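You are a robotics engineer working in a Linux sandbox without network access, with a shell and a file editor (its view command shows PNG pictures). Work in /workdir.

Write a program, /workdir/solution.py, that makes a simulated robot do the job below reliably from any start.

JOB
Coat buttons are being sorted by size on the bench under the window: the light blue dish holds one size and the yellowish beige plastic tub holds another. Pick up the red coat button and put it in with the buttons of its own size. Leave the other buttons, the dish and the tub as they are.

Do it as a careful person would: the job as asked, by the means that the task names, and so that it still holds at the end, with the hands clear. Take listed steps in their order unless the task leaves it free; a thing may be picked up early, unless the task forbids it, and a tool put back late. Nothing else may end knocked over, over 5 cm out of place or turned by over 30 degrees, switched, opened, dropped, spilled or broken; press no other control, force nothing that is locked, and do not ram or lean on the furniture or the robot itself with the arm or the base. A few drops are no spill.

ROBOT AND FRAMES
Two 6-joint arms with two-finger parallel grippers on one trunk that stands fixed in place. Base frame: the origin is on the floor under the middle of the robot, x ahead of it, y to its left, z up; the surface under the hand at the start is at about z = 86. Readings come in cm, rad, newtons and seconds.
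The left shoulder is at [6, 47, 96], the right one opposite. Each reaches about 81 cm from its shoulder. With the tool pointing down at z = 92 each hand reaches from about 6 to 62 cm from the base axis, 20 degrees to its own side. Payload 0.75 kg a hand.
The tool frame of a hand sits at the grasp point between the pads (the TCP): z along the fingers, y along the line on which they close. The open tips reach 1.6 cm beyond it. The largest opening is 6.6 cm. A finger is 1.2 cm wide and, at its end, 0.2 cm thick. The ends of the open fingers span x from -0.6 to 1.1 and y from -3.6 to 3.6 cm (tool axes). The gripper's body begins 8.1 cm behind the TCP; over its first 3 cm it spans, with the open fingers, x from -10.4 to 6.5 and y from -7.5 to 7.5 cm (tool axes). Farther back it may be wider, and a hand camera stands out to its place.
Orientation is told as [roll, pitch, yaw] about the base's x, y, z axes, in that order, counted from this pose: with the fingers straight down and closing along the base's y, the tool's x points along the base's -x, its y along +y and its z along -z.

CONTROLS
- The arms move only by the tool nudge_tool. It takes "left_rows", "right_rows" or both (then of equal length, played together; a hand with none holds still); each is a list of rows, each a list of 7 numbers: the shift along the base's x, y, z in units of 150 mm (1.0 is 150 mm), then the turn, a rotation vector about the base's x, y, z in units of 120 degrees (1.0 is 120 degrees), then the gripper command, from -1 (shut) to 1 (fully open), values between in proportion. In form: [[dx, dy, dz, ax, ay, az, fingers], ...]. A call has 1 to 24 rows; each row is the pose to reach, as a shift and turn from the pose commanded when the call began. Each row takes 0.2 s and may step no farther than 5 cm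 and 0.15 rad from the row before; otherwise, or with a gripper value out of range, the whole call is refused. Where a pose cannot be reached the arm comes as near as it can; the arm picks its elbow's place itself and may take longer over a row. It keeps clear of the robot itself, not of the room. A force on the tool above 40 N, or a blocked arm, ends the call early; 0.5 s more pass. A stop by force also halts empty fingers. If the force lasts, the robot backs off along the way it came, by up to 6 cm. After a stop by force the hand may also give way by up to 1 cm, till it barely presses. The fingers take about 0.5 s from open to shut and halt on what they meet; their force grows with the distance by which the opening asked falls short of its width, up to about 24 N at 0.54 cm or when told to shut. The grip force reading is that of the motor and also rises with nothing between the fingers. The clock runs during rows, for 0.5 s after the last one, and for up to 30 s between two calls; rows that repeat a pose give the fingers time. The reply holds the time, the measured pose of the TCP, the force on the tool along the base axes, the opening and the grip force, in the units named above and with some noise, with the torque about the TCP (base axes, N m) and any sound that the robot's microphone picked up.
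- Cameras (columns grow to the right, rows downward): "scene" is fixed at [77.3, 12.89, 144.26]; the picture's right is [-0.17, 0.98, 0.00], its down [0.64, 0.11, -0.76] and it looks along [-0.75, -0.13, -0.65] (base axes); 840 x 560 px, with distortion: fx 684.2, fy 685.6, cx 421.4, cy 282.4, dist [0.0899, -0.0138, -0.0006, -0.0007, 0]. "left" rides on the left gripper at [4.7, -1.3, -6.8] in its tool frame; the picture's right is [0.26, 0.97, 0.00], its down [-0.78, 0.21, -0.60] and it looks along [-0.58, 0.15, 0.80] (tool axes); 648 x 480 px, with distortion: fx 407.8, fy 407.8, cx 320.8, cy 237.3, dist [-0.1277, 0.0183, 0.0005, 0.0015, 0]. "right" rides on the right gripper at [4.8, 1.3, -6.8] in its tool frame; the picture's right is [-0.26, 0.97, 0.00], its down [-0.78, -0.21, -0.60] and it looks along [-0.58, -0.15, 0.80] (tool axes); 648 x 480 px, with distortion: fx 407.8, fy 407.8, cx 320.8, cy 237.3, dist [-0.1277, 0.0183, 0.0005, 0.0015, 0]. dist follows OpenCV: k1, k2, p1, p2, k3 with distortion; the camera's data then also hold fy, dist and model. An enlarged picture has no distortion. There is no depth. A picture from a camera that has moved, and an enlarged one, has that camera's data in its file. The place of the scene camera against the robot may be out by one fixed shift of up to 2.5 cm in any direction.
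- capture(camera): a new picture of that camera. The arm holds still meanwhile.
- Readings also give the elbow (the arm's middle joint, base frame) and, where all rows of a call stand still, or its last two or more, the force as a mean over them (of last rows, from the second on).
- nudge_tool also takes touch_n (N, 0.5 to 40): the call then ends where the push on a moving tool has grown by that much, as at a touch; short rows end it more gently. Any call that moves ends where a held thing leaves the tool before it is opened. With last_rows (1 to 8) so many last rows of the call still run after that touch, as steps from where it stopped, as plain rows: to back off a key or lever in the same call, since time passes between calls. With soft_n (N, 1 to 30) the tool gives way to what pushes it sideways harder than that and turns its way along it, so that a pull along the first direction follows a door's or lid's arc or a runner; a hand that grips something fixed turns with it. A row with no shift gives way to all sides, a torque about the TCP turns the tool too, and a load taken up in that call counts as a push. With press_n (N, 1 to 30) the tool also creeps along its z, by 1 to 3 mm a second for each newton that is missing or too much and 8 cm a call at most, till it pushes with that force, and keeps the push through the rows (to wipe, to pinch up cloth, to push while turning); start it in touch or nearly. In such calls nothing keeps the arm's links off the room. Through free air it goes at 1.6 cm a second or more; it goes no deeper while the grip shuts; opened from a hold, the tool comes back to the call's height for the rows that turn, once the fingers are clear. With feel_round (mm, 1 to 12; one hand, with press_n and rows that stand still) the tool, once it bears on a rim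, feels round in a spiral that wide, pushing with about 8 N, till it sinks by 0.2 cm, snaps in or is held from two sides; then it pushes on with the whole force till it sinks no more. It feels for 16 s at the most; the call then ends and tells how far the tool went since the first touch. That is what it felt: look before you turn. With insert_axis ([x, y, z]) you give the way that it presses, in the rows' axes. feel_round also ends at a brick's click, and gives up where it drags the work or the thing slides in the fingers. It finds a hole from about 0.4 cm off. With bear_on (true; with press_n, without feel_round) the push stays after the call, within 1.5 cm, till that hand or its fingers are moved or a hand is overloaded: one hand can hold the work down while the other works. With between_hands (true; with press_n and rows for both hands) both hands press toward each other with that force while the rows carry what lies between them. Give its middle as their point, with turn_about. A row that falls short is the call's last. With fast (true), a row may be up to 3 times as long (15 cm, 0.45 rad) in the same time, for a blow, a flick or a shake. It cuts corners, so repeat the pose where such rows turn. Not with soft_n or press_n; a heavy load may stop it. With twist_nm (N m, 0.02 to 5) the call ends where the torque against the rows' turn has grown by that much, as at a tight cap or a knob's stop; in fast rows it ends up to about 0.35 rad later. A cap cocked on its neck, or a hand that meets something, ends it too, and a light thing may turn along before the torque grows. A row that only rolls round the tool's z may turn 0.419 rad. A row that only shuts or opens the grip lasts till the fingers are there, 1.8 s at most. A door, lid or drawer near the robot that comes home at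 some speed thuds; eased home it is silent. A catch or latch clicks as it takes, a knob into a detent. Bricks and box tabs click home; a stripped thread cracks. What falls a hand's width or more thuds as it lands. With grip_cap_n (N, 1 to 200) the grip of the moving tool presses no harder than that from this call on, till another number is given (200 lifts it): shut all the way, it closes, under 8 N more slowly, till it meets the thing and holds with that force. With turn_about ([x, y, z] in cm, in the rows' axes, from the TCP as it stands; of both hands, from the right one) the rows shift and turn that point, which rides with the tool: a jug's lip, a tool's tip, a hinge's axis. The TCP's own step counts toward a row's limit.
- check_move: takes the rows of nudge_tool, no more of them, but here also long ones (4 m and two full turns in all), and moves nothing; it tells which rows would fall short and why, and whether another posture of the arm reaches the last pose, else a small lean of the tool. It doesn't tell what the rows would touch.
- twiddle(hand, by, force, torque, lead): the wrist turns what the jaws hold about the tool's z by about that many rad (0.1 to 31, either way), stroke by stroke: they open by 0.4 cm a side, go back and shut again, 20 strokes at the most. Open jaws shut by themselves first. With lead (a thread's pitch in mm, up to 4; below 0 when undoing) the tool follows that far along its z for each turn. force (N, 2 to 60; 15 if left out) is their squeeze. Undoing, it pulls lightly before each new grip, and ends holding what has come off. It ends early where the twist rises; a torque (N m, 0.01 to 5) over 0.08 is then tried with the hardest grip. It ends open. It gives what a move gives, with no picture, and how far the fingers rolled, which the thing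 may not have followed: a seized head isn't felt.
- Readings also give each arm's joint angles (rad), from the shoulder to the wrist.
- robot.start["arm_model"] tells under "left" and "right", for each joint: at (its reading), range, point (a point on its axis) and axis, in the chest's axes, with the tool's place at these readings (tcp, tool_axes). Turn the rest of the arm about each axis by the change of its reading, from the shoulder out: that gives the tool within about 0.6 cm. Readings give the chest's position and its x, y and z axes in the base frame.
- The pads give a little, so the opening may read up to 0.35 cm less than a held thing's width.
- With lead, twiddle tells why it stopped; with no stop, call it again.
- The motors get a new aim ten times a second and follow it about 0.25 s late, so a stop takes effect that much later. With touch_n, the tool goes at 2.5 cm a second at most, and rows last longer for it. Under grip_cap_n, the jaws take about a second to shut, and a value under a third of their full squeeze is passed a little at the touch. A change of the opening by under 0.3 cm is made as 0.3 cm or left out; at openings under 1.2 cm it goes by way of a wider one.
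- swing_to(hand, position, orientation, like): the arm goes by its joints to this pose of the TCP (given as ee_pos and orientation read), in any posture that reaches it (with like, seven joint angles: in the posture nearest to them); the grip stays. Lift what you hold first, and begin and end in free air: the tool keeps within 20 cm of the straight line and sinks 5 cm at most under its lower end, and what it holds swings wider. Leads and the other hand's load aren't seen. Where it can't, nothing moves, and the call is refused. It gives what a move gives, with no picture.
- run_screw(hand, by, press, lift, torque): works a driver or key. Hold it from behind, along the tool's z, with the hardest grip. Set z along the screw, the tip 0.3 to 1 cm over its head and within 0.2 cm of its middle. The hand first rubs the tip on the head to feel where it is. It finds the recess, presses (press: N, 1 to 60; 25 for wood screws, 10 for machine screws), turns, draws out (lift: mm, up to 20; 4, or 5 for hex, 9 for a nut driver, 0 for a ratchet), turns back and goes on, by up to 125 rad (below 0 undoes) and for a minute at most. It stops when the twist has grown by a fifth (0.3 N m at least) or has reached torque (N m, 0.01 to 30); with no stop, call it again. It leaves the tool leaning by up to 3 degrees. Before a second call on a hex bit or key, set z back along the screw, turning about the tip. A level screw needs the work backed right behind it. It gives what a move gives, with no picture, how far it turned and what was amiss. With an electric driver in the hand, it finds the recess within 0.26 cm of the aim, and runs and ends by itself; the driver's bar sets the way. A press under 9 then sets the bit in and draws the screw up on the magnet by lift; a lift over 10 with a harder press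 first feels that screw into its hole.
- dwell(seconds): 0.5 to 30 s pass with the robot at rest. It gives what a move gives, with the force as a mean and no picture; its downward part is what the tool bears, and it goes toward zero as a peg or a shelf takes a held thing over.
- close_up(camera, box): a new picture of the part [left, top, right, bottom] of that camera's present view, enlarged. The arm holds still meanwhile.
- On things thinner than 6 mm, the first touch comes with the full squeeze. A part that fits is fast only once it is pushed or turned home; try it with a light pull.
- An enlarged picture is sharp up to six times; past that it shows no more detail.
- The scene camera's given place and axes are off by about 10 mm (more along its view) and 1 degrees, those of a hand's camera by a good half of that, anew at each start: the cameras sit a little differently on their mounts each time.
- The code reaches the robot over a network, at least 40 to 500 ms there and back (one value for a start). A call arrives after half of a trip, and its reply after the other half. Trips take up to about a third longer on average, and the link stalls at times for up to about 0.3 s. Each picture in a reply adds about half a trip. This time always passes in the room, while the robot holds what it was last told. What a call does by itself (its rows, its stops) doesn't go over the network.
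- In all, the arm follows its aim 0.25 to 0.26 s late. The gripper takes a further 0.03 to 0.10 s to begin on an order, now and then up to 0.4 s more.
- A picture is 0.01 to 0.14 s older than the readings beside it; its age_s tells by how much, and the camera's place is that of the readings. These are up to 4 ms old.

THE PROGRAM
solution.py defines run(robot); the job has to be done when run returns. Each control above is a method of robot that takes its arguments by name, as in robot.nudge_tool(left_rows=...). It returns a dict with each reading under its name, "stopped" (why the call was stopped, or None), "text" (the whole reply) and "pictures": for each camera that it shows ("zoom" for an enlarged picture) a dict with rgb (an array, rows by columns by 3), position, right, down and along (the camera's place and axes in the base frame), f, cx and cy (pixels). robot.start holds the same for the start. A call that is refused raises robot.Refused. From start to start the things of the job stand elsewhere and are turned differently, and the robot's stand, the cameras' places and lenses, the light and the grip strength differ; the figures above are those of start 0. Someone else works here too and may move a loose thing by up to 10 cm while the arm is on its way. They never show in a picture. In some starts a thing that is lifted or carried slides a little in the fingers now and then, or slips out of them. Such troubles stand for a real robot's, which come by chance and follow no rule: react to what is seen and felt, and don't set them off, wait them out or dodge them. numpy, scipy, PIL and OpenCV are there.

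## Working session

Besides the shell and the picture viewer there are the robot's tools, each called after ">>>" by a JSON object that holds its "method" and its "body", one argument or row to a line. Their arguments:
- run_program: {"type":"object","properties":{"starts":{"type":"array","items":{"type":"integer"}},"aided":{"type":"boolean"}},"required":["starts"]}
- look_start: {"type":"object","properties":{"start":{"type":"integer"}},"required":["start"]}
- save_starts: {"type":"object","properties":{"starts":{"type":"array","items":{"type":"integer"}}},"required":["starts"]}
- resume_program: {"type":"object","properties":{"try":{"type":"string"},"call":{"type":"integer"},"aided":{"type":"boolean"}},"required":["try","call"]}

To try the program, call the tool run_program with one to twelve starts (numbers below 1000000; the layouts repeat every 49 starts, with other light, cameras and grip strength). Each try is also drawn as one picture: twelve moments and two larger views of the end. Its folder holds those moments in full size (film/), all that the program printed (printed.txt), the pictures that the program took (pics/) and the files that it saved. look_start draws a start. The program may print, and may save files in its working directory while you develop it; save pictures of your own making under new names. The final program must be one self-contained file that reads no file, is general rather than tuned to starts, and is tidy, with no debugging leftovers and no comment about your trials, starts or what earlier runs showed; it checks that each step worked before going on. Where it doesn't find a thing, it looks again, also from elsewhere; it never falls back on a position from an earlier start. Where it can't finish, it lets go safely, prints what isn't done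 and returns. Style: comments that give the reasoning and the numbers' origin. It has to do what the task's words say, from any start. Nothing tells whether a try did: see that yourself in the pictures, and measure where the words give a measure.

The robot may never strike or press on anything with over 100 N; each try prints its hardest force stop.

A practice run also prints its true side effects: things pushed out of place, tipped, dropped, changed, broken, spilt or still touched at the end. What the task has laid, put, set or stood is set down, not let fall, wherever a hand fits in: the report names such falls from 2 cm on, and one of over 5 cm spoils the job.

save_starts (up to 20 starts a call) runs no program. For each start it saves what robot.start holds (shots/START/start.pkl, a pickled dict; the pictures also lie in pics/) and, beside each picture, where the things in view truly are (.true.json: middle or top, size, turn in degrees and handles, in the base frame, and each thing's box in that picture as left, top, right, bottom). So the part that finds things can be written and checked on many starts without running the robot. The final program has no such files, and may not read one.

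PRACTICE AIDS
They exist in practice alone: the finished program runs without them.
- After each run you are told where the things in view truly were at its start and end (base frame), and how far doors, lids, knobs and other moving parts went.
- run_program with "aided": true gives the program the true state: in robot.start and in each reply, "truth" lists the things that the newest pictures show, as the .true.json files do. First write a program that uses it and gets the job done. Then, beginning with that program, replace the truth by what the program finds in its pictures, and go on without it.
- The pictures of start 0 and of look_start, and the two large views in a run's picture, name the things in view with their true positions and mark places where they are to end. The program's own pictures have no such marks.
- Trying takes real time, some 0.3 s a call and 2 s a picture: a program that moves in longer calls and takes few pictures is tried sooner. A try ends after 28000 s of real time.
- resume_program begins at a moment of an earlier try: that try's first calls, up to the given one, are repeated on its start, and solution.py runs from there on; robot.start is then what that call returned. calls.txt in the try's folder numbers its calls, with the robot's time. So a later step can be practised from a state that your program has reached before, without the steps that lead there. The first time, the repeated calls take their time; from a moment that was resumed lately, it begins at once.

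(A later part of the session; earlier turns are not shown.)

```bash
cd /workdir; cat src/a_head.py src/b_arm.py src/c_view.py
```

```text
"""Put the red coat button in with the buttons of its own size.

The hand works turned half round and leaning outward. Its camera then looks
straight down, and its bulky housing trails behind, away from what stands on
the bench. Dish, tub, button and fingertips are fitted to the pictures together
with the errors of the arm, because a pinch on a rim 0.4 cm high needs
millimetres and the readings alone are out by degrees.

Lengths are in cm, angles in rad, places in the base frame.
"""
import itertools

import cv2
import numpy as np
from scipy import ndimage
from scipy.spatial import ConvexHull
from scipy.spatial.transform import Rotation

HANDS = ("left", "right")
UP = np.array([0.0, 0.0, 1.0])
BENCH = 86.0        # the work surface, from the robot's description
OPEN = 6.6          # largest opening, from the robot's description
THICK = 0.4         # thickness of a coat button
FLOOR = 0.4         # a tray's buttons lie this far above the bench
WALL = 0.3          # thickness of a tray's wall
PLAY = 1.4          # how much wider than the button the fingers are opened to take it
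RELEASE = 0.9       # and to let it go: the pads' give of 0.35 cm, and 0.3 cm a side
SQUEEZE = 8.0       # N; ample for a few grams, and a button that slips from it isn't shot across the bench
HOVER = 12.0        # height above the bench from which the fingertips come down in a straight line
TRAVEL = BENCH + 25     # the hands start about this high, clear of what stands on the bench
TRAYS = {"dish": (15.0, 11.0, 3.0), "tub": (20.0, 12.0, 5.0)}   # outer length, width, height


class Setback(Exception):
    """A step did not work, but may at another attempt."""


class Impasse(Exception):
    """The job cannot be done."""


def turn(vector):
    return Rotation.from_rotvec(vector).as_matrix()


def about(axis, angle):
    """Rotation matrices about the x, y or z axis (0, 1, 2), for one angle or an array of them."""
    cos, sin = np.cos(angle), np.sin(angle)
    i, j = (axis + 1) % 3, (axis + 2) % 3
    out = np.zeros(np.shape(angle) + (3, 3))
    out[..., axis, axis] = 1
    out[..., i, i], out[..., j, j], out[..., j, i], out[..., i, j] = cos, cos, sin, -sin
    return out


def unit(vector):
    return vector / np.linalg.norm(vector, axis=-1, keepdims=True)


def camera_pose(picture):
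    axes = np.array([picture["right"], picture["down"], picture["along"]], float).T
    return np.array(picture["position"], float), Rotation.from_matrix(axes).as_matrix()


def prism(outline, height):
    return np.vstack([np.c_[outline, np.full(len(outline), z)] for z in (0.0, height)])


def circle(radius, count=24):
    angle = np.arange(count) * 2 * np.pi / count
    return radius * np.c_[np.cos(angle), np.sin(angle)]


def tray_shape(name):
    """Corner points of a tray: a box whose upright edges are rounded to 0.9 cm."""
    length, width, height = TRAYS[name]
    arc = circle(0.9, 20) @ about(2, np.pi / 20)[:2, :2]
    return prism(arc + np.sign(arc) * [length / 2 - 0.9, width / 2 - 0.9], height)


# The last 2.5 cm of one finger in tool axes, y counted from its pad, as the hand cameras show it:
# four corners of the tip, then the same four edges farther up.
FINGER = np.array([[-0.21, -0.02, 1.64], [-0.26, 0.17, 1.60], [0.76, 0.00, 1.68], [0.76, 0.15, 1.70],
                   [-1.07, 0.22, -0.80], [-0.85, 0.82, -0.90], [1.38, 0.00, -0.90], [1.27, 1.17, -0.78]])


def finger_shape(width, side, length=2.5):
    points = np.vstack([FINGER[:4], FINGER[:4] + (FINGER[4:] - FINGER[:4]) * length / 2.5])
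    return (points + [0, width / 2, 0]) * [1, side, 1]


# Midway between the fingers' corners that touch the bench first when the hand leans outward.
TIP = FINGER[0] * [1, 0, 1]
# The near face of the gripper's body and its far face 3 cm behind, from the robot's description.
BODY = np.array(list(itertools.product(np.linspace(-10.4, 6.5, 6), np.linspace(-7.5, 7.5, 5), [-8.1, -11.1])))


# ---------------------------------------------------------------------------------------------
# The arms

class Arm:
    """One arm. Postures are six angles: waist, shoulder, elbow, forearm roll, wrist, spin.

    The left arm's angles are mirrored, so that the same formulas serve both arms.
    """

    # Tool axes in a frame whose x runs along the fingers.
    TOOL = about(1, -np.pi / 2) @ np.diag([-1.0, 1.0, -1.0])
    # Half of each joint's dead band: friction holds a joint till its aim is this far ahead. Only
    # shoulder and elbow need it taken up; the light wrist joints would chatter.
    SLACK = np.array([1.0, 19.0, 5.0, 0.0, 0.0, 0.0]) * 1e-3
    STRAIGHT = 0.42     # least elbow angle: 13 degrees short of straight costs only 0.4 cm of reach
    # A straighter elbow levers up the joints' friction, which can then pass for a force of 40 N.
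    BENT = 1.0

    def __init__(self, robot, hand):
        self.robot, self.hand = robot, hand
        model = robot.start["arm_model"][hand]
        self.side = -np.sign(model["axis"][0][2])       # +1 for the arm on the left
        self.signs = np.array([-self.side, 1, 1, -self.side, 1, -self.side])
        point = np.array(model["point"])
        upper = point[3] - point[1]
        self.shoulder = point[1] + robot.start["chest position"]
        self.lengths = [np.linalg.norm(v) for v in (upper, point[5] - point[3], model["tcp"] - point[5])]
        self.crank = np.arccos(upper[2] / self.lengths[0]) - model["at"][1]     # the upper arm is cranked
        self.low, self.high = np.delete(model["range"], 2, axis=0).T + [[0.1], [-0.1]]
        self.low[2] = self.STRAIGHT + 0.06
        self.read(robot.start)
        self.aim = self.q.copy()        # the posture last commanded
        self.wound = np.zeros(6)        # where each joint stands within its dead band
        self.grip = OPEN
        self.stops = 0                  # calls in a row that were cut short
        place, axes = camera_pose(robot.start["pictures"][hand])
        tcp, tool = self.chain(self.q)[2:]
        self.mount = (place - tcp) @ tool, tool.T @ axes        # the camera in tool axes

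    def read(self, reply):
        self.q = np.delete(reply[self.hand + "_joint angles"], 2) * self.signs
        self.width = reply[self.hand + "_width"]

    @property
    def holding(self):
        """Told to shut, but kept apart by more than any slack in the fingers."""
        return self.grip == 0 and self.width > 1.0

    def chain(self, q):
        """Elbow, wrist, TCP and tool axes of one posture or of an array of them."""
        waist, shoulder, elbow, roll, wrist, spin = np.moveaxis(q, -1, 0)
        upper = about(2, waist) @ about(1, shoulder + self.crank - np.pi / 2)
        fore = about(2, waist) @ about(1, shoulder + elbow - np.pi / 2)
        axes = fore @ about(0, roll) @ about(1, wrist) @ about(0, spin) @ self.TOOL
        at_elbow = self.shoulder + self.lengths[0] * upper[..., 0]
        at_wrist = at_elbow + self.lengths[1] * fore[..., 0]
        return at_elbow, at_wrist, at_wrist + self.lengths[2] * axes[..., 2], axes

    def solve(self, tcp, axes):
        """The elbow-up posture for a pose, or for arrays of them. Out of reach, it falls short."""
        a, b, c = self.lengths
        x, y, z = np.moveaxis(tcp - c * axes[..., 2] - self.shoulder, -1, 0)
        bend = np.arccos(np.clip((x * x + y * y + z * z - a * a - b * b) / (2 * a * b), -1, 1))
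        bend = np.maximum(bend, self.STRAIGHT - self.crank)
        rise = np.arctan2(z, np.hypot(x, y)) + np.arctan2(b * np.sin(bend), a + b * np.cos(bend))
        waist = np.arctan2(y, x)
        rest = np.swapaxes(about(2, waist) @ about(1, bend - rise), -1, -2) @ axes @ self.TOOL.T
        return np.stack([waist, np.pi / 2 - rise - self.crank, bend + self.crank,
                         np.arctan2(rest[..., 1, 0], -rest[..., 2, 0]),
                         np.arccos(np.clip(rest[..., 0, 0], -1, 1)),
                         np.arctan2(rest[..., 0, 1], rest[..., 0, 2])], axis=-1)

    def allows(self, q):
        """Within the joints' ranges, and clear of the straight wrist where roll and spin flip over."""
        return np.all((q > self.low) & (q < self.high), axis=-1) & (q[..., 4] > 0.3) & (abs(q[..., 3]) < 1.4)

    def nudge(self, shifts, turns):
        rows = np.c_[shifts / 15, np.degrees(turns) / 120, np.full(len(shifts), 2 * self.grip / OPEN - 1)]
        reply = self.robot.nudge_tool(**{self.hand + "_rows": rows.tolist()}, grip_cap_n=SQUEEZE)
        self.read(reply)
        return reply

    def play(self, aims):
        """Command these postures, a row each. False if the move was cut short, but may be taken up again."""
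        tcp, axes = self.chain(np.array(aims))[2:]
        from_tcp, from_axes = self.chain(self.aim)[2:]
        before, held = self.q, self.holding
        reply = self.nudge(tcp - from_tcp, Rotation.from_matrix(axes @ from_axes.T).as_rotvec())
        self.wound = np.clip(self.wound + (aims[-1] - self.aim) - (self.q - before), -self.SLACK, self.SLACK)
        self.aim = aims[-1]
        fault = reply["stopped"]
        if "out of reach" in reply["text"]:
            # The call has ended there, with the aim at full stretch. 0.6 cm less bends the elbow by 0.3 rad.
            fault = fault or "at the end of its reach"
            self.nudge(np.outer([0.6, 0.6], unit(self.shoulder - self.chain(self.q)[1])), np.zeros((2, 3)))
        self.stops = self.stops + 1 if fault else 0
        if fault:
            note("STOP", self.q, fault)
            self.aim, self.wound = self.q.copy(), np.zeros(6)       # the next move counts from where it stands
        if held and (not self.holding or "left the tool" in (fault or "")):
            self.grip = max(self.width, PLAY)
            raise Setback("the button has slipped from between the fingers")
        if self.stops > (3 if self.q[2] < self.BENT else 0):
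            raise Setback(f"the {self.hand} arm was {fault}")
        return not fault

    def follow(self, path, step=3.0):
        """Go through these postures, at most `step` cm a row."""
        # Sag and friction make the aim lead the joints. Keeping that lead corrects what the last move
        # missed; 0.15 rad is twice the most that they ever need.
        lead = np.clip(self.aim - self.q, -0.15, 0.15)
        wound, aims = self.wound, [self.aim]
        for before, q in zip([self.q, *path], path):
            # A joint that turns back gets its dead band taken up, short of the far edge by 30 % in
            # case its friction is less.
            way = np.sign(q - before) * (abs(q - before) > 0.002)
            take_up = way * np.maximum(0.7 * self.SLACK - way * wound, 0)
            lead, wound = lead + take_up, wound + take_up
            aim = q + lead
            aim[2] = max(aim[2], self.STRAIGHT - 0.08)      # past straight, corrections would run away
            aims += self.split(aims[-1], aim, step)
        aims = aims[1:] + aims[-1:]     # the last row twice, to come to rest
        # 20 rows a call keep its turn, which counts from the call's start, under half a turn.
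        for first in range(0, len(aims), 20):
            if not self.play(aims[first:first + 20]):
                break

    def split(self, start, end, step):
        """Rows from one posture to another within `step` cm and 0.12 rad each (0.15 is the limit)."""
        for count in itertools.count(2):     # a single row would jerk, and the wrist overshoot
            rows = np.linspace(start, end, count + 1)
            tcp, axes = self.chain(rows)[2:]
            turns = Rotation.from_matrix(axes[1:] @ np.swapaxes(axes[:-1], 1, 2)).magnitude()
            if (np.linalg.norm(np.diff(tcp, axis=0), axis=1).max() <= step and turns.max() <= 0.12
                    and abs(end - start).max() <= 0.2 * count):
                return list(rows[1:])

    def settle(self, q, within):
        """Correct toward a posture till the readings are within so many cm, and 1 degree."""
        tcp, axes = self.chain(q)[2:]
        undone = 0      # corrections that the hand doesn't follow pile up as a push, of about 12 N a cm
        for corrections in itertools.count():
            now_tcp, now_axes = self.chain(self.q)[2:]
            off, askew = np.linalg.norm(tcp - now_tcp), np.linalg.norm(axes - now_axes) / np.sqrt(2)
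            if off < within and askew < np.radians(1) or corrections == 6 or undone > 1.2:
                break
            self.follow([q])
            undone = undone + off if np.linalg.norm(self.chain(self.q)[2] - now_tcp) < off / 4 else 0
        # Friction may leave a little over, which the next picture shows; more means that something holds it.
        if off > within + 1.5 or askew > np.radians(6):
            raise Setback("the hand did not get where it was sent")

    def dip(self, depth):
        """Lower the hand by the shoulder alone. Several joints don't set off together, and would scrape."""
        reach = np.linalg.norm((self.chain(self.q)[2] - self.shoulder)[:2])
        self.follow([self.q + [0, depth / reach, 0, 0, 0, 0]], step=0.8)

    def set_grip(self, width):
        """Open or shut to this width. Eight rows give the fingers their delay, and a second to move."""
        self.grip = float(np.clip(width, 0, OPEN))
        while not self.play([self.aim] * 8):
            pass        # a stop halts the fingers too


# A stance is (x, y, z, heading, lean): the fingers close level, with their TIP at x, y, z, and lean out
# along the heading with the camera on top. These functions take one stance or an array of them.

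def tool_pose(stance):
    axes = about(2, stance[..., 3]) @ about(1, -stance[..., 4]) @ np.diag([1.0, -1.0, -1.0])
    return stance[..., :3] - axes @ TIP, axes


def raised(stance, height):
    """The stance lifted, and drawn back as far as a swing about the shoulder does: this keeps it in reach."""
    z, heading, lean = np.moveaxis(stance[..., 2:], -1, 0)
    # The wrist is 23 cm behind the tips and, on a stretched arm, 55 cm out from the shoulder at z = 96.
    wrist = z + 23 * np.cos(lean) - 96
    back, none = ((wrist + height) ** 2 - wrist ** 2) / (2 * 55), np.zeros_like(z)
    return stance + np.stack([-back * np.cos(heading), -back * np.sin(heading), none + height, none, none], -1)


# ---------------------------------------------------------------------------------------------
# Pictures

class View:
    """One picture: its camera, and how much each pixel looks like each of the things."""

    WOOD = np.array([220.0, 180.0, 130.0], np.float32)      # the bench's colour in plain light

    def __init__(self, picture):
        self.focus = np.array([picture["f"], picture.get("fy", picture["f"])])
        self.centre = np.array([picture["cx"], picture["cy"]])
        self.dist = np.array(picture.get("dist", np.zeros(5)), float)
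        self.pose = camera_pose(picture)
        self.hidden = np.zeros(picture["rgb"].shape[:2], bool)      # what the hand's own fingers cover
        self.fitted = set()         # the things that were found in it
        self.grade(np.ascontiguousarray(picture["rgb"]))

    def grade(self, rgb):
        # The bench is the commonest warm colour in every picture. Scaling it to WOOD takes out the
        # camera's brightness and colour cast.
        hue, strength, value = np.moveaxis(cv2.cvtColor(rgb, cv2.COLOR_RGB2HSV), 2, 0)
        warm = (hue > 8) & (hue < 23) & (strength > 45) & (strength < 170) & (value > 70) & (value < 252)
        warm &= value > 0.7 * np.percentile(value[warm], 80) if warm.any() else False     # not the floor
        wood = np.median(rgb[warm], axis=0) if warm.sum() > 2000 else self.WOOD
        self.image = cv2.GaussianBlur(rgb.astype(np.float32), (0, 0), 0.7) * np.float32(self.WOOD / wood)
        self.chroma = self.image / (self.image.sum(axis=2, keepdims=True) + 1)
        red, green, blue = np.moveaxis(self.image, 2, 0)
        r, g, b = np.moveaxis(self.chroma, 2, 0)
        lit = self.image.max(axis=2) > 90
        # Each score is 0 on wood, however it is shaded, and about 1 on the thing.
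        self.score = {"dish": (b - r + 0.17) / 0.24,
                      "tub": (g - b - 1.25 * (r - g)) / 0.045,
                      "red": (red * self.WOOD[1] / self.WOOD[0] - green) / 130,
                      "fingers": -self.image.max(axis=2) / self.WOOD[0]}
        # Red has no more green than blue, even when glare turns it pink; orange and wood have.
        self.mask = {"dish": lit & (self.score["dish"] > 0.7),
                     "tub": lit & (self.score["tub"] > 0.6) & (self.score["dish"] < 0.6),
                     "red": (red - green > 35) & (r - g > 0.08) & (green - blue < 0.22 * (red - green))}
        self.wood = lit & (abs(self.score["dish"]) < 0.42) & (self.score["tub"] > -1)

    def project(self, points, pose=None):
        place, axes = pose or self.pose
        seen = (points - place) @ axes
        x, y = np.moveaxis(seen[..., :2] / np.maximum(seen[..., 2:], 0.3), -1, 0)
        k1, k2, p1, p2, k3 = self.dist
        rr = np.minimum(x * x + y * y, 2.0)      # the lens formula folds back far outside the picture
        scale = 1 + rr * (k1 + rr * (k2 + rr * k3))
        shift = np.clip([2 * p1 * x * y + p2 * (rr + 2 * x * x), 2 * p2 * x * y + p1 * (rr + 2 * y * y)], -.1, .1)
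        return np.stack([x * scale + shift[0], y * scale + shift[1]], axis=-1) * self.focus + self.centre

    def ground(self, pixels, height):
        """Where the rays through these pixels meet the level plane at this height."""
        flat = ((np.asarray(pixels, float) - self.centre) / self.focus).reshape(-1, 1, 2)
        flat = cv2.undistortPoints(flat, np.eye(3), self.dist)[:, 0]
        place, axes = self.pose
        rays = np.c_[flat, np.ones(len(flat))] @ axes.T
        return place + rays * (height - place[2]) / np.minimum(rays[:, 2:], -1e-3)

    def cover(self, shapes, margin):
        """The pixels within `margin` of these convex shapes."""
        cover = np.zeros(self.hidden.shape, np.uint8)
        for shape in shapes:
            cv2.fillConvexPoly(cover, cv2.convexHull(self.project(shape).astype(np.int32)), 1)
        return cv2.dilate(cover, np.ones((2 * margin + 1,) * 2)) > 0

    def calm(self):
        """The pixels of wood with no edge within half a cell of PLAN, as seen from travelling height."""
        edges = cv2.Canny(np.clip(self.image[..., 1], 0, 255).astype(np.uint8), 40, 90)
        return self.wood & (cv2.dilate(edges, np.ones((9, 9))) == 0)

    def pick(self, image, pixels, outside):
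        """The values of an image at these pixels; `outside` off the picture and behind the fingers."""
        image = np.where(self.hidden, outside, image).astype(np.float32)
        return ndimage.map_coordinates(image, [pixels[..., 1], pixels[..., 0]], order=1, cval=outside)

    def outline(self, shape, pose):
        """Points 3 px apart round a convex shape's outline: as mixes of its corners, and normals."""
        seen = (shape - pose[0]) @ pose[1]
        if seen[:, 2].min() < 1.0:
            return np.zeros((0, len(shape))), np.zeros((0, 2))
        flat = seen[:, :2] / seen[:, 2:]
        hull = ConvexHull(flat).vertices
        corner = np.eye(len(shape))
        mixes, ways = [], []
        for a, b in zip(hull, np.roll(hull, -1)):
            count = int(np.clip(np.linalg.norm(flat[a] - flat[b]) * self.focus[0] / 3, 1, 150))
            part = (np.arange(count)[:, None] + 0.5) / count
            mixes.append((1 - part) * corner[a] + part * corner[b])
            ways.append(np.tile(corner[b] - corner[a], (count, 1)))
        mixes, ways = np.vstack(mixes), np.vstack(ways)
        along = unit(self.project((mixes + 1e-3 * ways) @ shape, pose) - self.project(mixes @ shape, pose))
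        return mixes, np.c_[along[:, 1], -along[:, 0]]

    def edges(self, name, pixels, normals, reach):
        """Where a thing's score falls most along each normal, within `reach` px.

        Returns these places, which of them are true edges, and which could be looked at at all.
        """
        offsets = np.arange(-reach - 3, reach + 3.1, 0.5)
        line = self.pick(self.score[name], pixels[:, None] + offsets[:, None] * normals[:, None], np.nan)
        # The mean of 3 px inside less that of 3 px outside.
        fall = sum(np.roll(line, k, axis=1) - np.roll(line, -k, axis=1) for k in range(1, 7))[:, 6:-6] / 6
        fall = np.nan_to_num(fall, nan=-1.0)
        best = fall.argmax(axis=1)
        inner = np.clip(best, 1, fall.shape[1] - 2)
        before, peak, after = (fall[np.arange(len(fall)), inner + k] for k in (-1, 0, 1))
        offset = offsets[6 + inner] + 0.25 * (before - after) / np.minimum(before - 2 * peak + after, -1e-6)
        found = (best == inner) & (peak > 0.2) & (before > 0) & (after > 0)
        return pixels + offset[:, None] * normals, found, fall[:, fall.shape[1] // 2] > -1

    def disc(self, contour, height):
        """Middle, diameter and roundness of the button with this outline, its top at this height.

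        The diameter is taken across the line of sight, where the button's side adds nothing to it.
        """
        points = self.ground(cv2.convexHull(contour)[:, 0], height)[:, :2]
        along = unit(points.mean(axis=0) - self.pose[0][:2] + 1e-6)
        axes = np.array([along, [-along[1], along[0]]])
        low, high = (points @ axes.T).min(axis=0), (points @ axes.T).max(axis=0)
        # The outline runs through the middles of the outermost pixels: half a pixel short each side.
        pixel = (points.mean(axis=0) - self.pose[0][:2]) @ self.pose[1][:2, 2]
        pixel = (pixel + (height - self.pose[0][2]) * self.pose[1][2, 2]) / self.focus[0]
        length, diameter = high - low + pixel
        area = cv2.contourArea(points.astype(np.float32)) if len(points) > 2 else 0.0
        roundness = area / (np.pi / 4 * max(length - pixel, diameter - pixel, 0.1) ** 2)
        return (low + high) / 2 @ axes, diameter, roundness

    def red_discs(self, height=BENCH + THICK):
        """Red things of a button's size that lie amid bench or tray, the roundest first."""
        mask = cv2.morphologyEx((self.mask["red"] & ~self.hidden).astype(np.uint8), cv2.MORPH_CLOSE, np.ones((3, 3)))
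        support = self.wood | self.mask["dish"] | self.mask["tub"] | (self.image.min(axis=2) > 180)
        found = []
        for contour in cv2.findContours(mask, cv2.RETR_EXTERNAL, cv2.CHAIN_APPROX_NONE)[0]:
            if len(contour) < 16:
                continue
            middle, diameter, roundness = self.disc(contour, height)
            ring = np.c_[middle + circle(diameter / 2 + 1.2), np.full(24, height)]
            ring = self.pick(support, self.project(ring), np.nan)
            # Half the ring has to be bench: the red shoes on the rack below it have none round them.
            if 1.2 < diameter < 5 and roundness > 0.35 and np.nansum(ring) >= max(6, 0.5 * np.isfinite(ring).sum()):
                found.append((middle, diameter, roundness))
        return sorted(found, key=lambda disc: -disc[2])

    def find_tray(self, name):
        """A tray's likeliest pose (x, y, yaw), to a cell and 5 degrees, and the share of it that shows there."""
        length, width, height = TRAYS[name]
        # A cell under the tray shows its colour both at the bench's height and at the rim's.
        signs = np.where(self.mask[name], 1.0, -1.0)
        evidence = np.minimum(*(self.pick(signs, self.project(PLAN + UP * z), 0) for z in (BENCH, BENCH + height)))
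        span = np.arange(-28, 29) * CELL
        stencil = np.stack(np.meshgrid(span, span, indexing="ij"), -1)
        yaws, match = np.radians(np.arange(-90, 90, 5)), []
        for yaw in yaws:
            beyond = (abs(stencil @ about(2, yaw)[:2, :2]) - [length / 2, width / 2]).max(axis=2)
            within, outside = (cv2.filter2D(evidence, -1, part / part.sum(), borderType=cv2.BORDER_CONSTANT)
                               for part in (beyond < 0, (beyond > 0) & (beyond < 2)))
            match.append(np.minimum(within, -outside))      # its colour within, and none in a band round it
        k, i, j = np.unravel_index(np.argmax(match), np.shape(match))
        return np.r_[PLAN[i, j, :2], yaws[k]], match[k][i, j]

    def buttons_in(self, name, pose):
        """Middle, diameter and roundness of whatever differs in colour from a tray's floor."""
        length, width, _ = TRAYS[name]
        height = BENCH + FLOOR + THICK
        inside = np.ones(self.hidden.shape, bool)
        for z in (height, BENCH + TRAYS[name][2]):      # the floor, as far as it shows through the rim
            corners = np.array([[1, 1], [-1, 1], [-1, -1], [1, -1]]) * [length / 2 - 0.4, width / 2 - 0.4]
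            border = np.vstack([np.linspace(a, b, 8) for a, b in zip(corners, np.roll(corners, -1, axis=0))])
            pixels = self.project(placed(np.c_[border, np.full(len(border), z - BENCH)], pose))
            inside &= cv2.fillPoly(np.zeros(inside.shape, np.uint8), [pixels.astype(np.int32)], 1) > 0
        inside &= ~self.hidden
        if inside.sum() < 200:
            return []
        # Shade shifts the floor's chroma by up to 0.05; a coloured button differs by 0.2.
        odd = np.linalg.norm(self.chroma - np.median(self.chroma[inside], axis=0), axis=2) > 0.09
        odd = cv2.morphologyEx((odd & inside).astype(np.uint8), cv2.MORPH_CLOSE, np.ones((3, 3)))
        contours = cv2.findContours(odd, cv2.RETR_EXTERNAL, cv2.CHAIN_APPROX_NONE)[0]
        within = ndimage.binary_erosion(inside, iterations=2)       # a button cut off would measure small
        discs = [self.disc(contour, height) for contour in contours
                 if len(contour) >= 16 and within[contour[:, 0, 1], contour[:, 0, 0]].all()]
        return [disc for disc in discs if 1.2 < disc[1] < 5 and disc[2] > 0.7]


def placed(shape, pose):
    """A shape stood on the bench at pose = (x, y, yaw)."""
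    return shape @ about(2, pose[2]).T + [pose[0], pose[1], BENCH]


# The plan of all that the arms can reach, in cells of half a centimetre.
CELL = 0.5
PLAN = np.stack(np.meshgrid(np.arange(10, 90, CELL), np.arange(-65, 65, CELL), [0.0], indexing="ij"), -1)[:, :, 0]
```

```bash
cd /workdir; cat src/d_world.py src/e_plan.py
```

```text
# ---------------------------------------------------------------------------------------------
# What is known

class World:
    """Where the things are and how the arms err, kept as one Kalman filter over all pictures."""

    # The spread of each unknown before it is seen.
    # An arm: its six joints' offsets (together the stated 2 to 6 degrees, most of it in the wrist), then
    # turn and shift of its camera on the mount (stated: a good half of 1 degree and 1 cm).
    ARM = [0.015] * 3 + [0.04] * 3 + [0.005] * 3 + [0.5] * 3
    SPREAD = {"left": ARM, "right": ARM,
              "wobble": [0.007] * 3 + [0.2] * 3 + [0.05],       # turn, shift, opening: new in each picture
              "dish": [10, 10, 1], "tub": [10, 10, 1],          # x, y, yaw
              "red": [10, 10], "size": [0.5]}                   # x, y; the red button's diameter

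    def __init__(self):
        ends = np.cumsum([len(spread) for spread in self.SPREAD.values()])
        self.slot = {name: slice(end - len(spread), end) for (name, spread), end in zip(self.SPREAD.items(), ends)}
        self.state = np.zeros(ends[-1])
        self.cov = np.diag(np.concatenate(list(self.SPREAD.values())) ** 2)
        self.known = set()
        self.leeway = 1.0       # the room that a plan likes to leave between the hand and a tray
        self.glimpses = {}      # share and place of a thing that has shown too little of itself to be fitted
        self.others = {name: [] for name in TRAYS}      # each tray's buttons: x, y in its axes, diameter
        self.bare = np.zeros(PLAN.shape[:2])            # the pictures' votes for bare bench, less those against
        self.front = np.zeros(len(PLAN))                # their votes for each row of PLAN as its front edge

    def __getitem__(self, name):
        return self.state[self.slot[name]]

    def forgetting(self, name, value):
        """State and covariance with all that was learnt about one unknown replaced by a guess."""
        state, cov, slot = self.state.copy(), self.cov.copy(), self.slot[name]
        state[slot], cov[slot], cov[:, slot] = value, 0, 0
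        cov[slot, slot] = np.diag(np.square(self.SPREAD[name]))
        return state, cov

    def tool(self, arm, state=None):
        """Where the TCP truly is, and the true tool axes."""
        state = self.state if state is None else state
        tcp, axes = arm.chain(arm.q + state[self.slot[arm.hand]][:6])[2:]
        wobble = state[self.slot["wobble"]]
        return tcp + wobble[3:6], turn(wobble[:3]) @ axes

    def posture(self, arm, tcp, axes):
        """The readings at which the tool truly has this pose."""
        wobble = self["wobble"]
        return arm.solve(tcp - wobble[3:6], turn(-wobble[:3]) @ axes) - self[arm.hand][:6]

    def scene(self, arm, name, state):
        """The camera's true pose, and a thing's convex parts."""
        tcp, axes = self.tool(arm, state)
        error = state[self.slot[arm.hand]]
        pose = tcp + axes @ (arm.mount[0] + error[9:]), axes @ turn(error[6:9]) @ arm.mount[1]
        if name == "fingers":
            width = arm.width + state[self.slot["wobble"]][6]
            return pose, [finger_shape(width, side) @ axes.T + tcp for side in (-1, 1)]
        if name == "red":
            disc = prism(circle(state[self.slot["size"]][0] / 2), THICK)
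            return pose, [disc + [*state[self.slot["red"]], self.level(state[self.slot["red"]])]]
        return pose, [placed(tray_shape(name), state[self.slot[name]])]

    def fit(self, view, arm, name, reach, guess=None, moved=False):
        """Snap a thing's outline to the edges within `reach` px, and learn from it if it fits.

        The outline starts at `guess`, if given. With `moved`, the thing's earlier place is forgotten.
        """
        prior, cov = self.forgetting(name, guess) if moved else (self.state, self.cov)
        state, firmness = prior.copy(), np.linalg.inv(cov)
        if guess is not None:
            state[self.slot[name]] = guess
        steps = 1e-3 * np.sqrt(np.diag(cov))
        # An edge is good to 1.5 px. The tub's colour is so near the bench's that whole sides may slip.
        blur, trust = (4.0, 0.25) if name == "tub" else (1.5, 1.0)
        if name != "fingers":       # from close by, it shows that the shapes are only good to 0.8 mm
            blur = max(blur, 0.08 * view.focus[0] / (view.pose[0][2] - BENCH))
        for reach in np.round(np.geomspace(reach, 2 * blur, 6)):
            pose, parts = self.scene(arm, name, state)
            matches, visible = [], 0
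            for part in parts:
                mixes, normals = view.outline(part, pose)
                edges, found, seen = view.edges(name, view.project(mixes @ part, pose), normals, reach)
                if name == "fingers":       # the outline's far end is where the model ends, not the finger
                    seen &= mixes[:, :4].sum(axis=1) > 0.1
                if name == "tub":           # its foot fades into its shadow
                    seen &= mixes @ part[:, 2] > BENCH + 2.5
                visible += seen.sum()
                matches.append([array[found & seen] for array in (mixes, edges, normals)])

            def misses(trial):
                pose, parts = self.scene(arm, name, trial)
                return np.concatenate([((view.project(mixes @ part, pose) - edges) * normals).sum(axis=1)
                                       for part, (mixes, edges, normals) in zip(parts, matches)])

            miss = misses(state)
            if len(miss) < 16:
                return False
            slopes = np.array([misses(state + step) - miss for step in np.diag(steps)]).T / steps
            change = np.zeros(len(state))
            for _ in range(4):
                weights = trust / (max(blur, reach / 4) ** 2 + 3 * (miss + slopes @ change) ** 2)   # Cauchy
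                total = firmness + slopes.T @ (slopes * weights[:, None])
                change = np.linalg.solve(total, firmness @ (prior - state) - slopes.T @ (weights * miss))
            state += change
        share = (abs(misses(state)) < blur).sum() / visible
        surprise = (state - prior) @ firmness @ (state - prior)
        self.report = name, visible, share, surprise
        # A picture fixes about seven numbers, so chance gives a surprise over 30 once in 10000 times.
        if share < 0.75 or surprise > 30:
            return False
        self.state, self.cov = state, np.linalg.inv(total)
        self.glimpses.pop(name, None)
        view.fitted.add(name)
        view.pose = self.scene(arm, name, state)[0]
        return True

    def learn(self, view, arm):
        """Fit all that a picture from this arm's camera shows."""
        self.state, self.cov = self.forgetting("wobble", 0)
        self.fit_fingers(view, arm)
        view.pose = self.scene(arm, "fingers", self.state)[0]
        tcp, axes = self.tool(arm)
        in_hand = [finger_shape(arm.width, side, 7.0) @ axes.T + tcp for side in (-1, 1)]
        if arm.holding:
            in_hand.append(prism(circle(self["size"][0] / 2 + 0.5), THICK) + tcp + axes @ TIP)
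        view.hidden = view.cover(in_hand, 8)
        # The readings may be out by 1.2 cm at the fingertips and by 4 degrees farther off.
        reach = max(1.2 / (view.pose[0][2] - BENCH), 0.07) * view.focus[0]
        for name in [*TRAYS] + ["red"] * (not arm.holding):
            if name not in self.known or not self.fit(view, arm, name, reach):
                self.find_anew(view, arm, name)
        for name in view.fitted & set(TRAYS):
            self.note_buttons(view, name)
        if view.fitted - {"fingers"}:
            self.survey(view, arm)

    def note_buttons(self, view, tray):
        """Add the buttons that a picture shows in a tray: glare or a finger may hide one in any of them."""
        pose, others = self[tray], self.others[tray]
        for middle, diameter, _ in view.buttons_in(tray, pose):
            if "red" in view.fitted and np.linalg.norm(middle - self["red"]) < 1:
                continue
            seen = np.r_[(middle - pose[:2]) @ about(2, pose[2])[:2, :2], diameter]
            same = [other for other in others if np.linalg.norm(other[:2] - seen[:2]) < diameter / 2]
            if same:
                same[0] += (seen - same[0]) / 3
            else:
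                others.append(seen)

    def survey(self, view, arm):
        """Let a picture vote on where the bench is bare, and on where its front edge runs."""
        things = self.known - set(HANDS)
        low = view.cover([self.scene(arm, name, self.state)[1][0] for name in things], 12)
        for name in {"dish", "red"} - things:
            low |= ndimage.binary_dilation(view.mask[name], iterations=6)
        pixels = view.project(PLAN + UP * (BENCH + 0.5))
        # Widening all else by 2 px keeps thin legs on the plan. Older votes fade, so that a thing that
        # has been moved comes to show where it is now.
        votes = view.pick(np.where(ndimage.binary_erosion(view.wood | low, iterations=2, border_value=1), 1, -1), pixels, 0)
        self.bare += votes - 0.2 * abs(votes) * self.bare
        # The floor is of wood too. Level with a thing there is bench, and it goes on to the first edge.
        start = int((max(self[name][0] for name in things) - PLAN[0, 0, 0]) / CELL)
        calm = view.pick(view.calm() & ~low, pixels, np.nan)[start::-1]
        ends = (calm > 0.5).argmin(axis=0)
        seen = (ends > 0) & np.isfinite(calm[ends, np.arange(len(ends))])
        np.add.at(self.front, start - ends[seen], 1)

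    def fit_fingers(self, view, arm):
        # The camera may sit 1.5 cm off on its mount, which is 60 px at the fingertips.
        if self.fit(view, arm, "fingers", 10 if arm.hand in self.known else 60):
            self.known.add(arm.hand)

    def find_anew(self, view, arm, name):
        """Search the whole picture for a thing that hasn't been seen yet, or may have been moved."""
        if name == "red":
            guess, size, share = next(iter(view.red_discs()), (None, None, 0))
            if share and name not in self.known:
                self.state, self.cov = self.forgetting("size", size)
        else:
            guess, share = view.find_tray(name)
        note("      anew", name, guess, share)
        tries = [False, True] if name in self.known else [True]
        # A third of a tray holds two sides or more, which fix its pose; a tenth is worth a second look.
        if share > 0.35 and any(self.fit(view, arm, name, 28, guess, moved) for moved in tries):
            self.known.add(name)
        elif share > self.glimpses.get(name, [0.1])[0]:
            self.glimpses[name] = share, guess[:2]

    def beyond(self, name, points):
        """How far these points lie outside a tray's outline, in plan; below 0 within it."""
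        pose = self[name]
        over = abs((points[..., :2] - pose[:2]) @ about(2, pose[2])[:2, :2]) - np.divide(TRAYS[name][:2], 2)
        return np.linalg.norm(np.maximum(over, 0), axis=-1) + np.minimum(over.max(axis=-1), 0)

    def tray_at(self, point):
        return next((name for name in TRAYS if name in self.known and self.beyond(name, point) < 0), None)

    def level(self, point):
        """The height of what a button would lie on at this place."""
        return BENCH + (FLOOR if self.tray_at(point) else 0)

    def low_room(self, points, may_enter):
        """The distance from these points to the nearest tray; if they may enter it, to its walls and buttons."""
        room = np.full(points.shape[:-1], np.inf)
        above = points[..., 2] - BENCH
        for name in self.known & set(TRAYS):
            aside = self.beyond(name, points)
            if may_enter:
                aside = abs(aside + WALL / 2) - WALL / 2
            room = np.minimum(room, np.hypot(np.maximum(aside, 0), np.maximum(above - TRAYS[name][2], 0)))
            for x, y, diameter in self.others[name]:
                aside = np.linalg.norm((points - placed([x, y, 0], self[name]))[..., :2], axis=-1) - diameter / 2
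                room = np.minimum(room, np.hypot(np.maximum(aside, 0), np.maximum(above - FLOOR - THICK, 0)))
        return room

    def on_bench(self):
        """The cells of PLAN behind the bench's front edge: the row with most votes before the nearest thing."""
        nearest = min(self[name][0] for name in self.known - set(HANDS)) if self.known - set(HANDS) else 99
        votes = ndimage.uniform_filter1d(self.front, 3) * (PLAN[:, 0, 0] < nearest)
        return PLAN[..., 0] > (PLAN[votes.argmax(), 0, 0] + 1 if votes.max() > 3 else nearest)

    def tall(self):
        """The cells of PLAN on which something else stands; how high it is, the pictures don't tell."""
        return ndimage.binary_opening((self.bare < 0) & self.on_bench() & (self.tray_room(PLAN) > 2), np.ones((2, 2)))

    def tray_room(self, points):
        rooms = [self.beyond(name, points) for name in self.known & set(TRAYS)]
        return np.min(rooms + [np.full(points.shape[:-1], 99.0)], axis=0)


def distance_to(cells, points):
    """The distance in plan from points to the nearest of these cells of PLAN."""
    field = ndimage.distance_transform_edt(~cells) * CELL if cells.any() else np.full(cells.shape, 99.0)
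    index = np.moveaxis((points[..., :2] - PLAN[0, 0, :2]) / CELL, -1, 0)
    return ndimage.map_coordinates(field, index, order=1, mode="nearest")


# ---------------------------------------------------------------------------------------------
# Choosing stances

# Costs are sums of squares, with 8 degrees more lean as the unit. On that scale a change of arms is
# worth 14 degrees, and a second pick-up by the other hand 23.
CHANGE, HANDOVER = 3.0, 8.0


def stances_at(arm, points, leans):
    """All headings and these leans at these points, how little each is liked, and its point's index.

    A heading straight out from the shoulder would put the spin at the end of its range. Turned 0.3 rad
    toward straight ahead, the hand trails back to the bench's front edge, where nothing stands.
    """
    offsets = np.r_[-0.8:-0.1:0.15, 0.2:1.2:0.1]
    index, offset, lean = (grid.ravel() for grid in np.meshgrid(np.arange(len(points)), offsets, leans))
    out = points[index] - arm.shoulder
    stances = np.c_[points[index], np.arctan2(out[:, 1], out[:, 0]) + arm.side * offset, lean]
    return stances, ((offset - 0.3) / 0.3) ** 2, index


def in_place(stances, shape):
    """A shape in tool axes, as it lies at each of these stances."""
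    tcp, axes = tool_pose(stances)
    return tcp[:, None] + shape @ np.swapaxes(axes, 1, 2)


def crowding(world, arm, stances, berth=8.0):
    """A penalty for each stance: for a stretched arm, and for housing or forearm near a tall thing.

    Only a tall thing's foot is on the plan, so the berth allows for what stands out higher up.
    Out of reach, the penalty is infinite.
    """
    q = world.posture(arm, *tool_pose(stances))
    elbow, wrist = arm.chain(q)[:2]
    taken = world.tall()
    # The forearm is about 3 cm thick round its axis.
    room = np.minimum(distance_to(taken, in_place(stances, BODY)).min(axis=1),
                      distance_to(taken, np.linspace(wrist, elbow, 6, axis=1)).min(axis=1) - 3)
    penalty = (np.maximum(berth - room, 0) / 1.5) ** 2 + (np.maximum(arm.BENT - q[:, 2], 0) / 0.3) ** 2
    return np.where(arm.allows(q), penalty, np.inf)


def tightness(world, stances, carrying):
    """A penalty for each stance that comes too near a tray or its buttons; infinite if it touches anything."""
    opening = world["size"][0] + (RELEASE if carrying else PLAY)
    # Points 0.5 cm apart along the fingers' edges can't pass on both sides of a wall with room to spare.
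    fingers = [finger_shape(opening, side, length)[4:] for side in (-1, 1) for length in np.arange(0, 7, 0.5)]
    body, slim = in_place(stances, BODY), in_place(stances, np.vstack(fingers))
    if carrying:
        slim = np.hstack([slim, stances[:, None, :3] + np.c_[circle(world["size"][0] / 2, 8), np.zeros(8)]])
    # The housing needs 0.6 cm more over the bench: 3 degrees of error in the lean lower it so much.
    room = np.hstack([world.low_room(slim, True), world.low_room(body, False), body[..., 2] - BENCH - 0.6]).min(axis=1)
    free = (room > 0.1) & (distance_to(world.tall(), body).min(axis=1) > CELL)
    return np.where(free, (np.maximum(world.leeway - room, 0) / 0.25) ** 2, np.inf)


def plan_view(world, arm, point):
    """A stance at travelling height that shows this point on the bench between the fingertips, or None."""
    # The gap between the open fingers shows 16 cm of bench, so the aim may be a little beside the point.
    # A far point shows beyond the fingertips, which spares reaching toward the wall.
    nearer = np.outer([8, 12, 16, 20], unit(arm.shoulder[:2] - point))
    aims = np.insert(point + np.vstack([[0, 0], circle(2.5, 6), circle(5.0, 8), nearer]), 2, BENCH, axis=1)
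    stances, cost, index = stances_at(arm, aims, np.radians(np.arange(28, 45, 2)))
    cost += (np.linalg.norm(aims[index, :2] - point, axis=1) / 3) ** 2
    sight = tool_pose(stances)[1] @ (TIP + [0.5, 0, 0] - arm.mount[0])
    stances[:, :3] += sight * (TRAVEL - BENCH) / sight[:, 2:]
    # Looking outward, toward the window, brings glare. This high up, only the tallest things are in the way.
    cost += ((stances[:, 4] - np.radians(28)) / np.radians(10)) ** 2 + crowding(world, arm, stances, berth=6.5)
    # A better view is not worth a whole turn of the hand, to the other end of the spin's range.
    cost += HANDOVER * (abs(world.posture(arm, *tool_pose(stances))[:, 5] - arm.q[5]) > 1.5 * np.pi)
    return stances[cost.argmin()] if np.isfinite(cost.min()) else None


def plan_contact(world, arm, points, dislike, origin=None, end=0):
    """The best stance with the fingertips down at one of these points, and its cost (infinite if none).

    With `origin`, the hand comes carrying the button from that stance. With `end`, the spin has that sign.
    """
    stances, cost, index = stances_at(arm, points, np.radians(np.arange(16, 49, 2)))
    # The more upright the pads, the more of their edge meets a low rim; only reach calls for more lean.
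    cost += dislike[index] + ((stances[:, 4] - np.radians(18)) / np.radians(8)) ** 2
    q = world.posture(arm, *tool_pose(stances))
    if origin is not None:      # the spin's other end is a whole turn of the hand away
        end = world.posture(arm, *tool_pose(origin))[5]
    able = arm.allows(q) & (q[:, 5] * end >= 0)
    order = np.flatnonzero(able)[np.argsort(cost[able])]
    best = stances[0], np.inf
    for first in range(0, len(order), 1000):        # the likeliest first: penalties only add to the cost
        batch, total = stances[order[first:first + 1000]], cost[order[first:first + 1000]]
        if total[0] >= best[1]:
            break
        way = [batch, raised(batch, HOVER)]
        if origin is not None:
            way += [raised(origin + part * (batch - origin), 4.0) for part in (1 / 3, 2 / 3)]
        total += 1.5 * np.max([crowding(world, arm, stage) for stage in way], axis=0)
        total += tightness(world, batch, carrying=origin is not None)
        if total.min() < best[1]:
            best = batch[total.argmin()], total.min()
    return best


def plan_place(world, arm, tray, origin):
    """Where to lay the button in a tray: on free floor, as near the middle as reach allows.

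    At the very end of its reach the leaning hand doesn't fit down past the rim, and stops a little above
    the floor. Laying the button on another is the last resort.
    """
    spots = np.array(list(itertools.product(np.arange(-5, 5.1, 0.5), np.arange(-3, 3.1, 0.5), [0.0, 0.6, 1.2])))
    dislike = (spots[:, :2] ** 2).sum(axis=1) / 4 + 20 * spots[:, 2]
    for x, y, diameter in world.others[tray]:
        dislike += 30 * (np.linalg.norm(spots[:, :2] - [x, y], axis=1) < (diameter + world["size"][0]) / 2 + 0.4)
    return plan_contact(world, arm, placed(spots + UP * FLOOR, world[tray]), dislike, origin)


def plan_set_down(world, arm, taker, origin):
    """Where to lay the button on open bench, in easy reach of the arm that is to take it from there."""
    spots = PLAN[::4, ::4].reshape(-1, 3) + UP * BENCH
    room = np.minimum(distance_to((world.bare <= 0) | ~world.on_bench(), spots), world.tray_room(spots))
    # At 66 cm from its shoulder an arm needs no more than the lean it likes best.
    dislike = (np.maximum(np.linalg.norm((spots - taker.shoulder)[:, :2], axis=1) - 66, 0) ** 2
               + np.maximum(7 - room, 0) ** 2 + np.linalg.norm(spots - origin[:3], axis=1) / 5)
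    dislike[room < 3.5] = np.inf        # the button's radius and the fingers beside it
    best = np.argsort(dislike)[:20]
    return plan_contact(world, arm, spots[best], dislike[best], origin)


def plan_delivery(world, arm, other, tray, origin):
    """Where to lay the button, and the cost: in the tray, or else where the other arm can take it on."""
    direct = plan_place(world, arm, tray, origin)
    if direct[1] < HANDOVER:
        return direct
    stance, cost = plan_set_down(world, arm, other, origin)
    taking, more = plan_contact(world, other, stance[None, :3], np.zeros(1))
    relay = stance, cost + HANDOVER + more + plan_place(world, other, tray, taking)[1]
    return min(direct, relay, key=lambda plan: plan[1])


def plan_job(world, arm, other, tray):
    """Which arm is to pick the button up, and in what stance: the best for that and the delivery together."""
    point = np.array([[*world["red"], world.level(world["red"])]])
    picks = [(taker, helper, *plan_contact(world, taker, point, np.array([extra]), end=end))
             for taker, helper, extra in [(arm, other, 0.0), (other, arm, CHANGE)] for end in (-1, 1)]
    best, least = (None, None), np.inf
    for taker, helper, stance, cost in sorted(picks, key=lambda pick: pick[3]):
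        if cost < least:
            note("   option", taker.hand, stance, cost)
            cost += plan_delivery(world, taker, helper, tray, stance)[1]
            note("   total", cost)
        if cost < least:
            best, least = (taker, stance), cost
    return best
```

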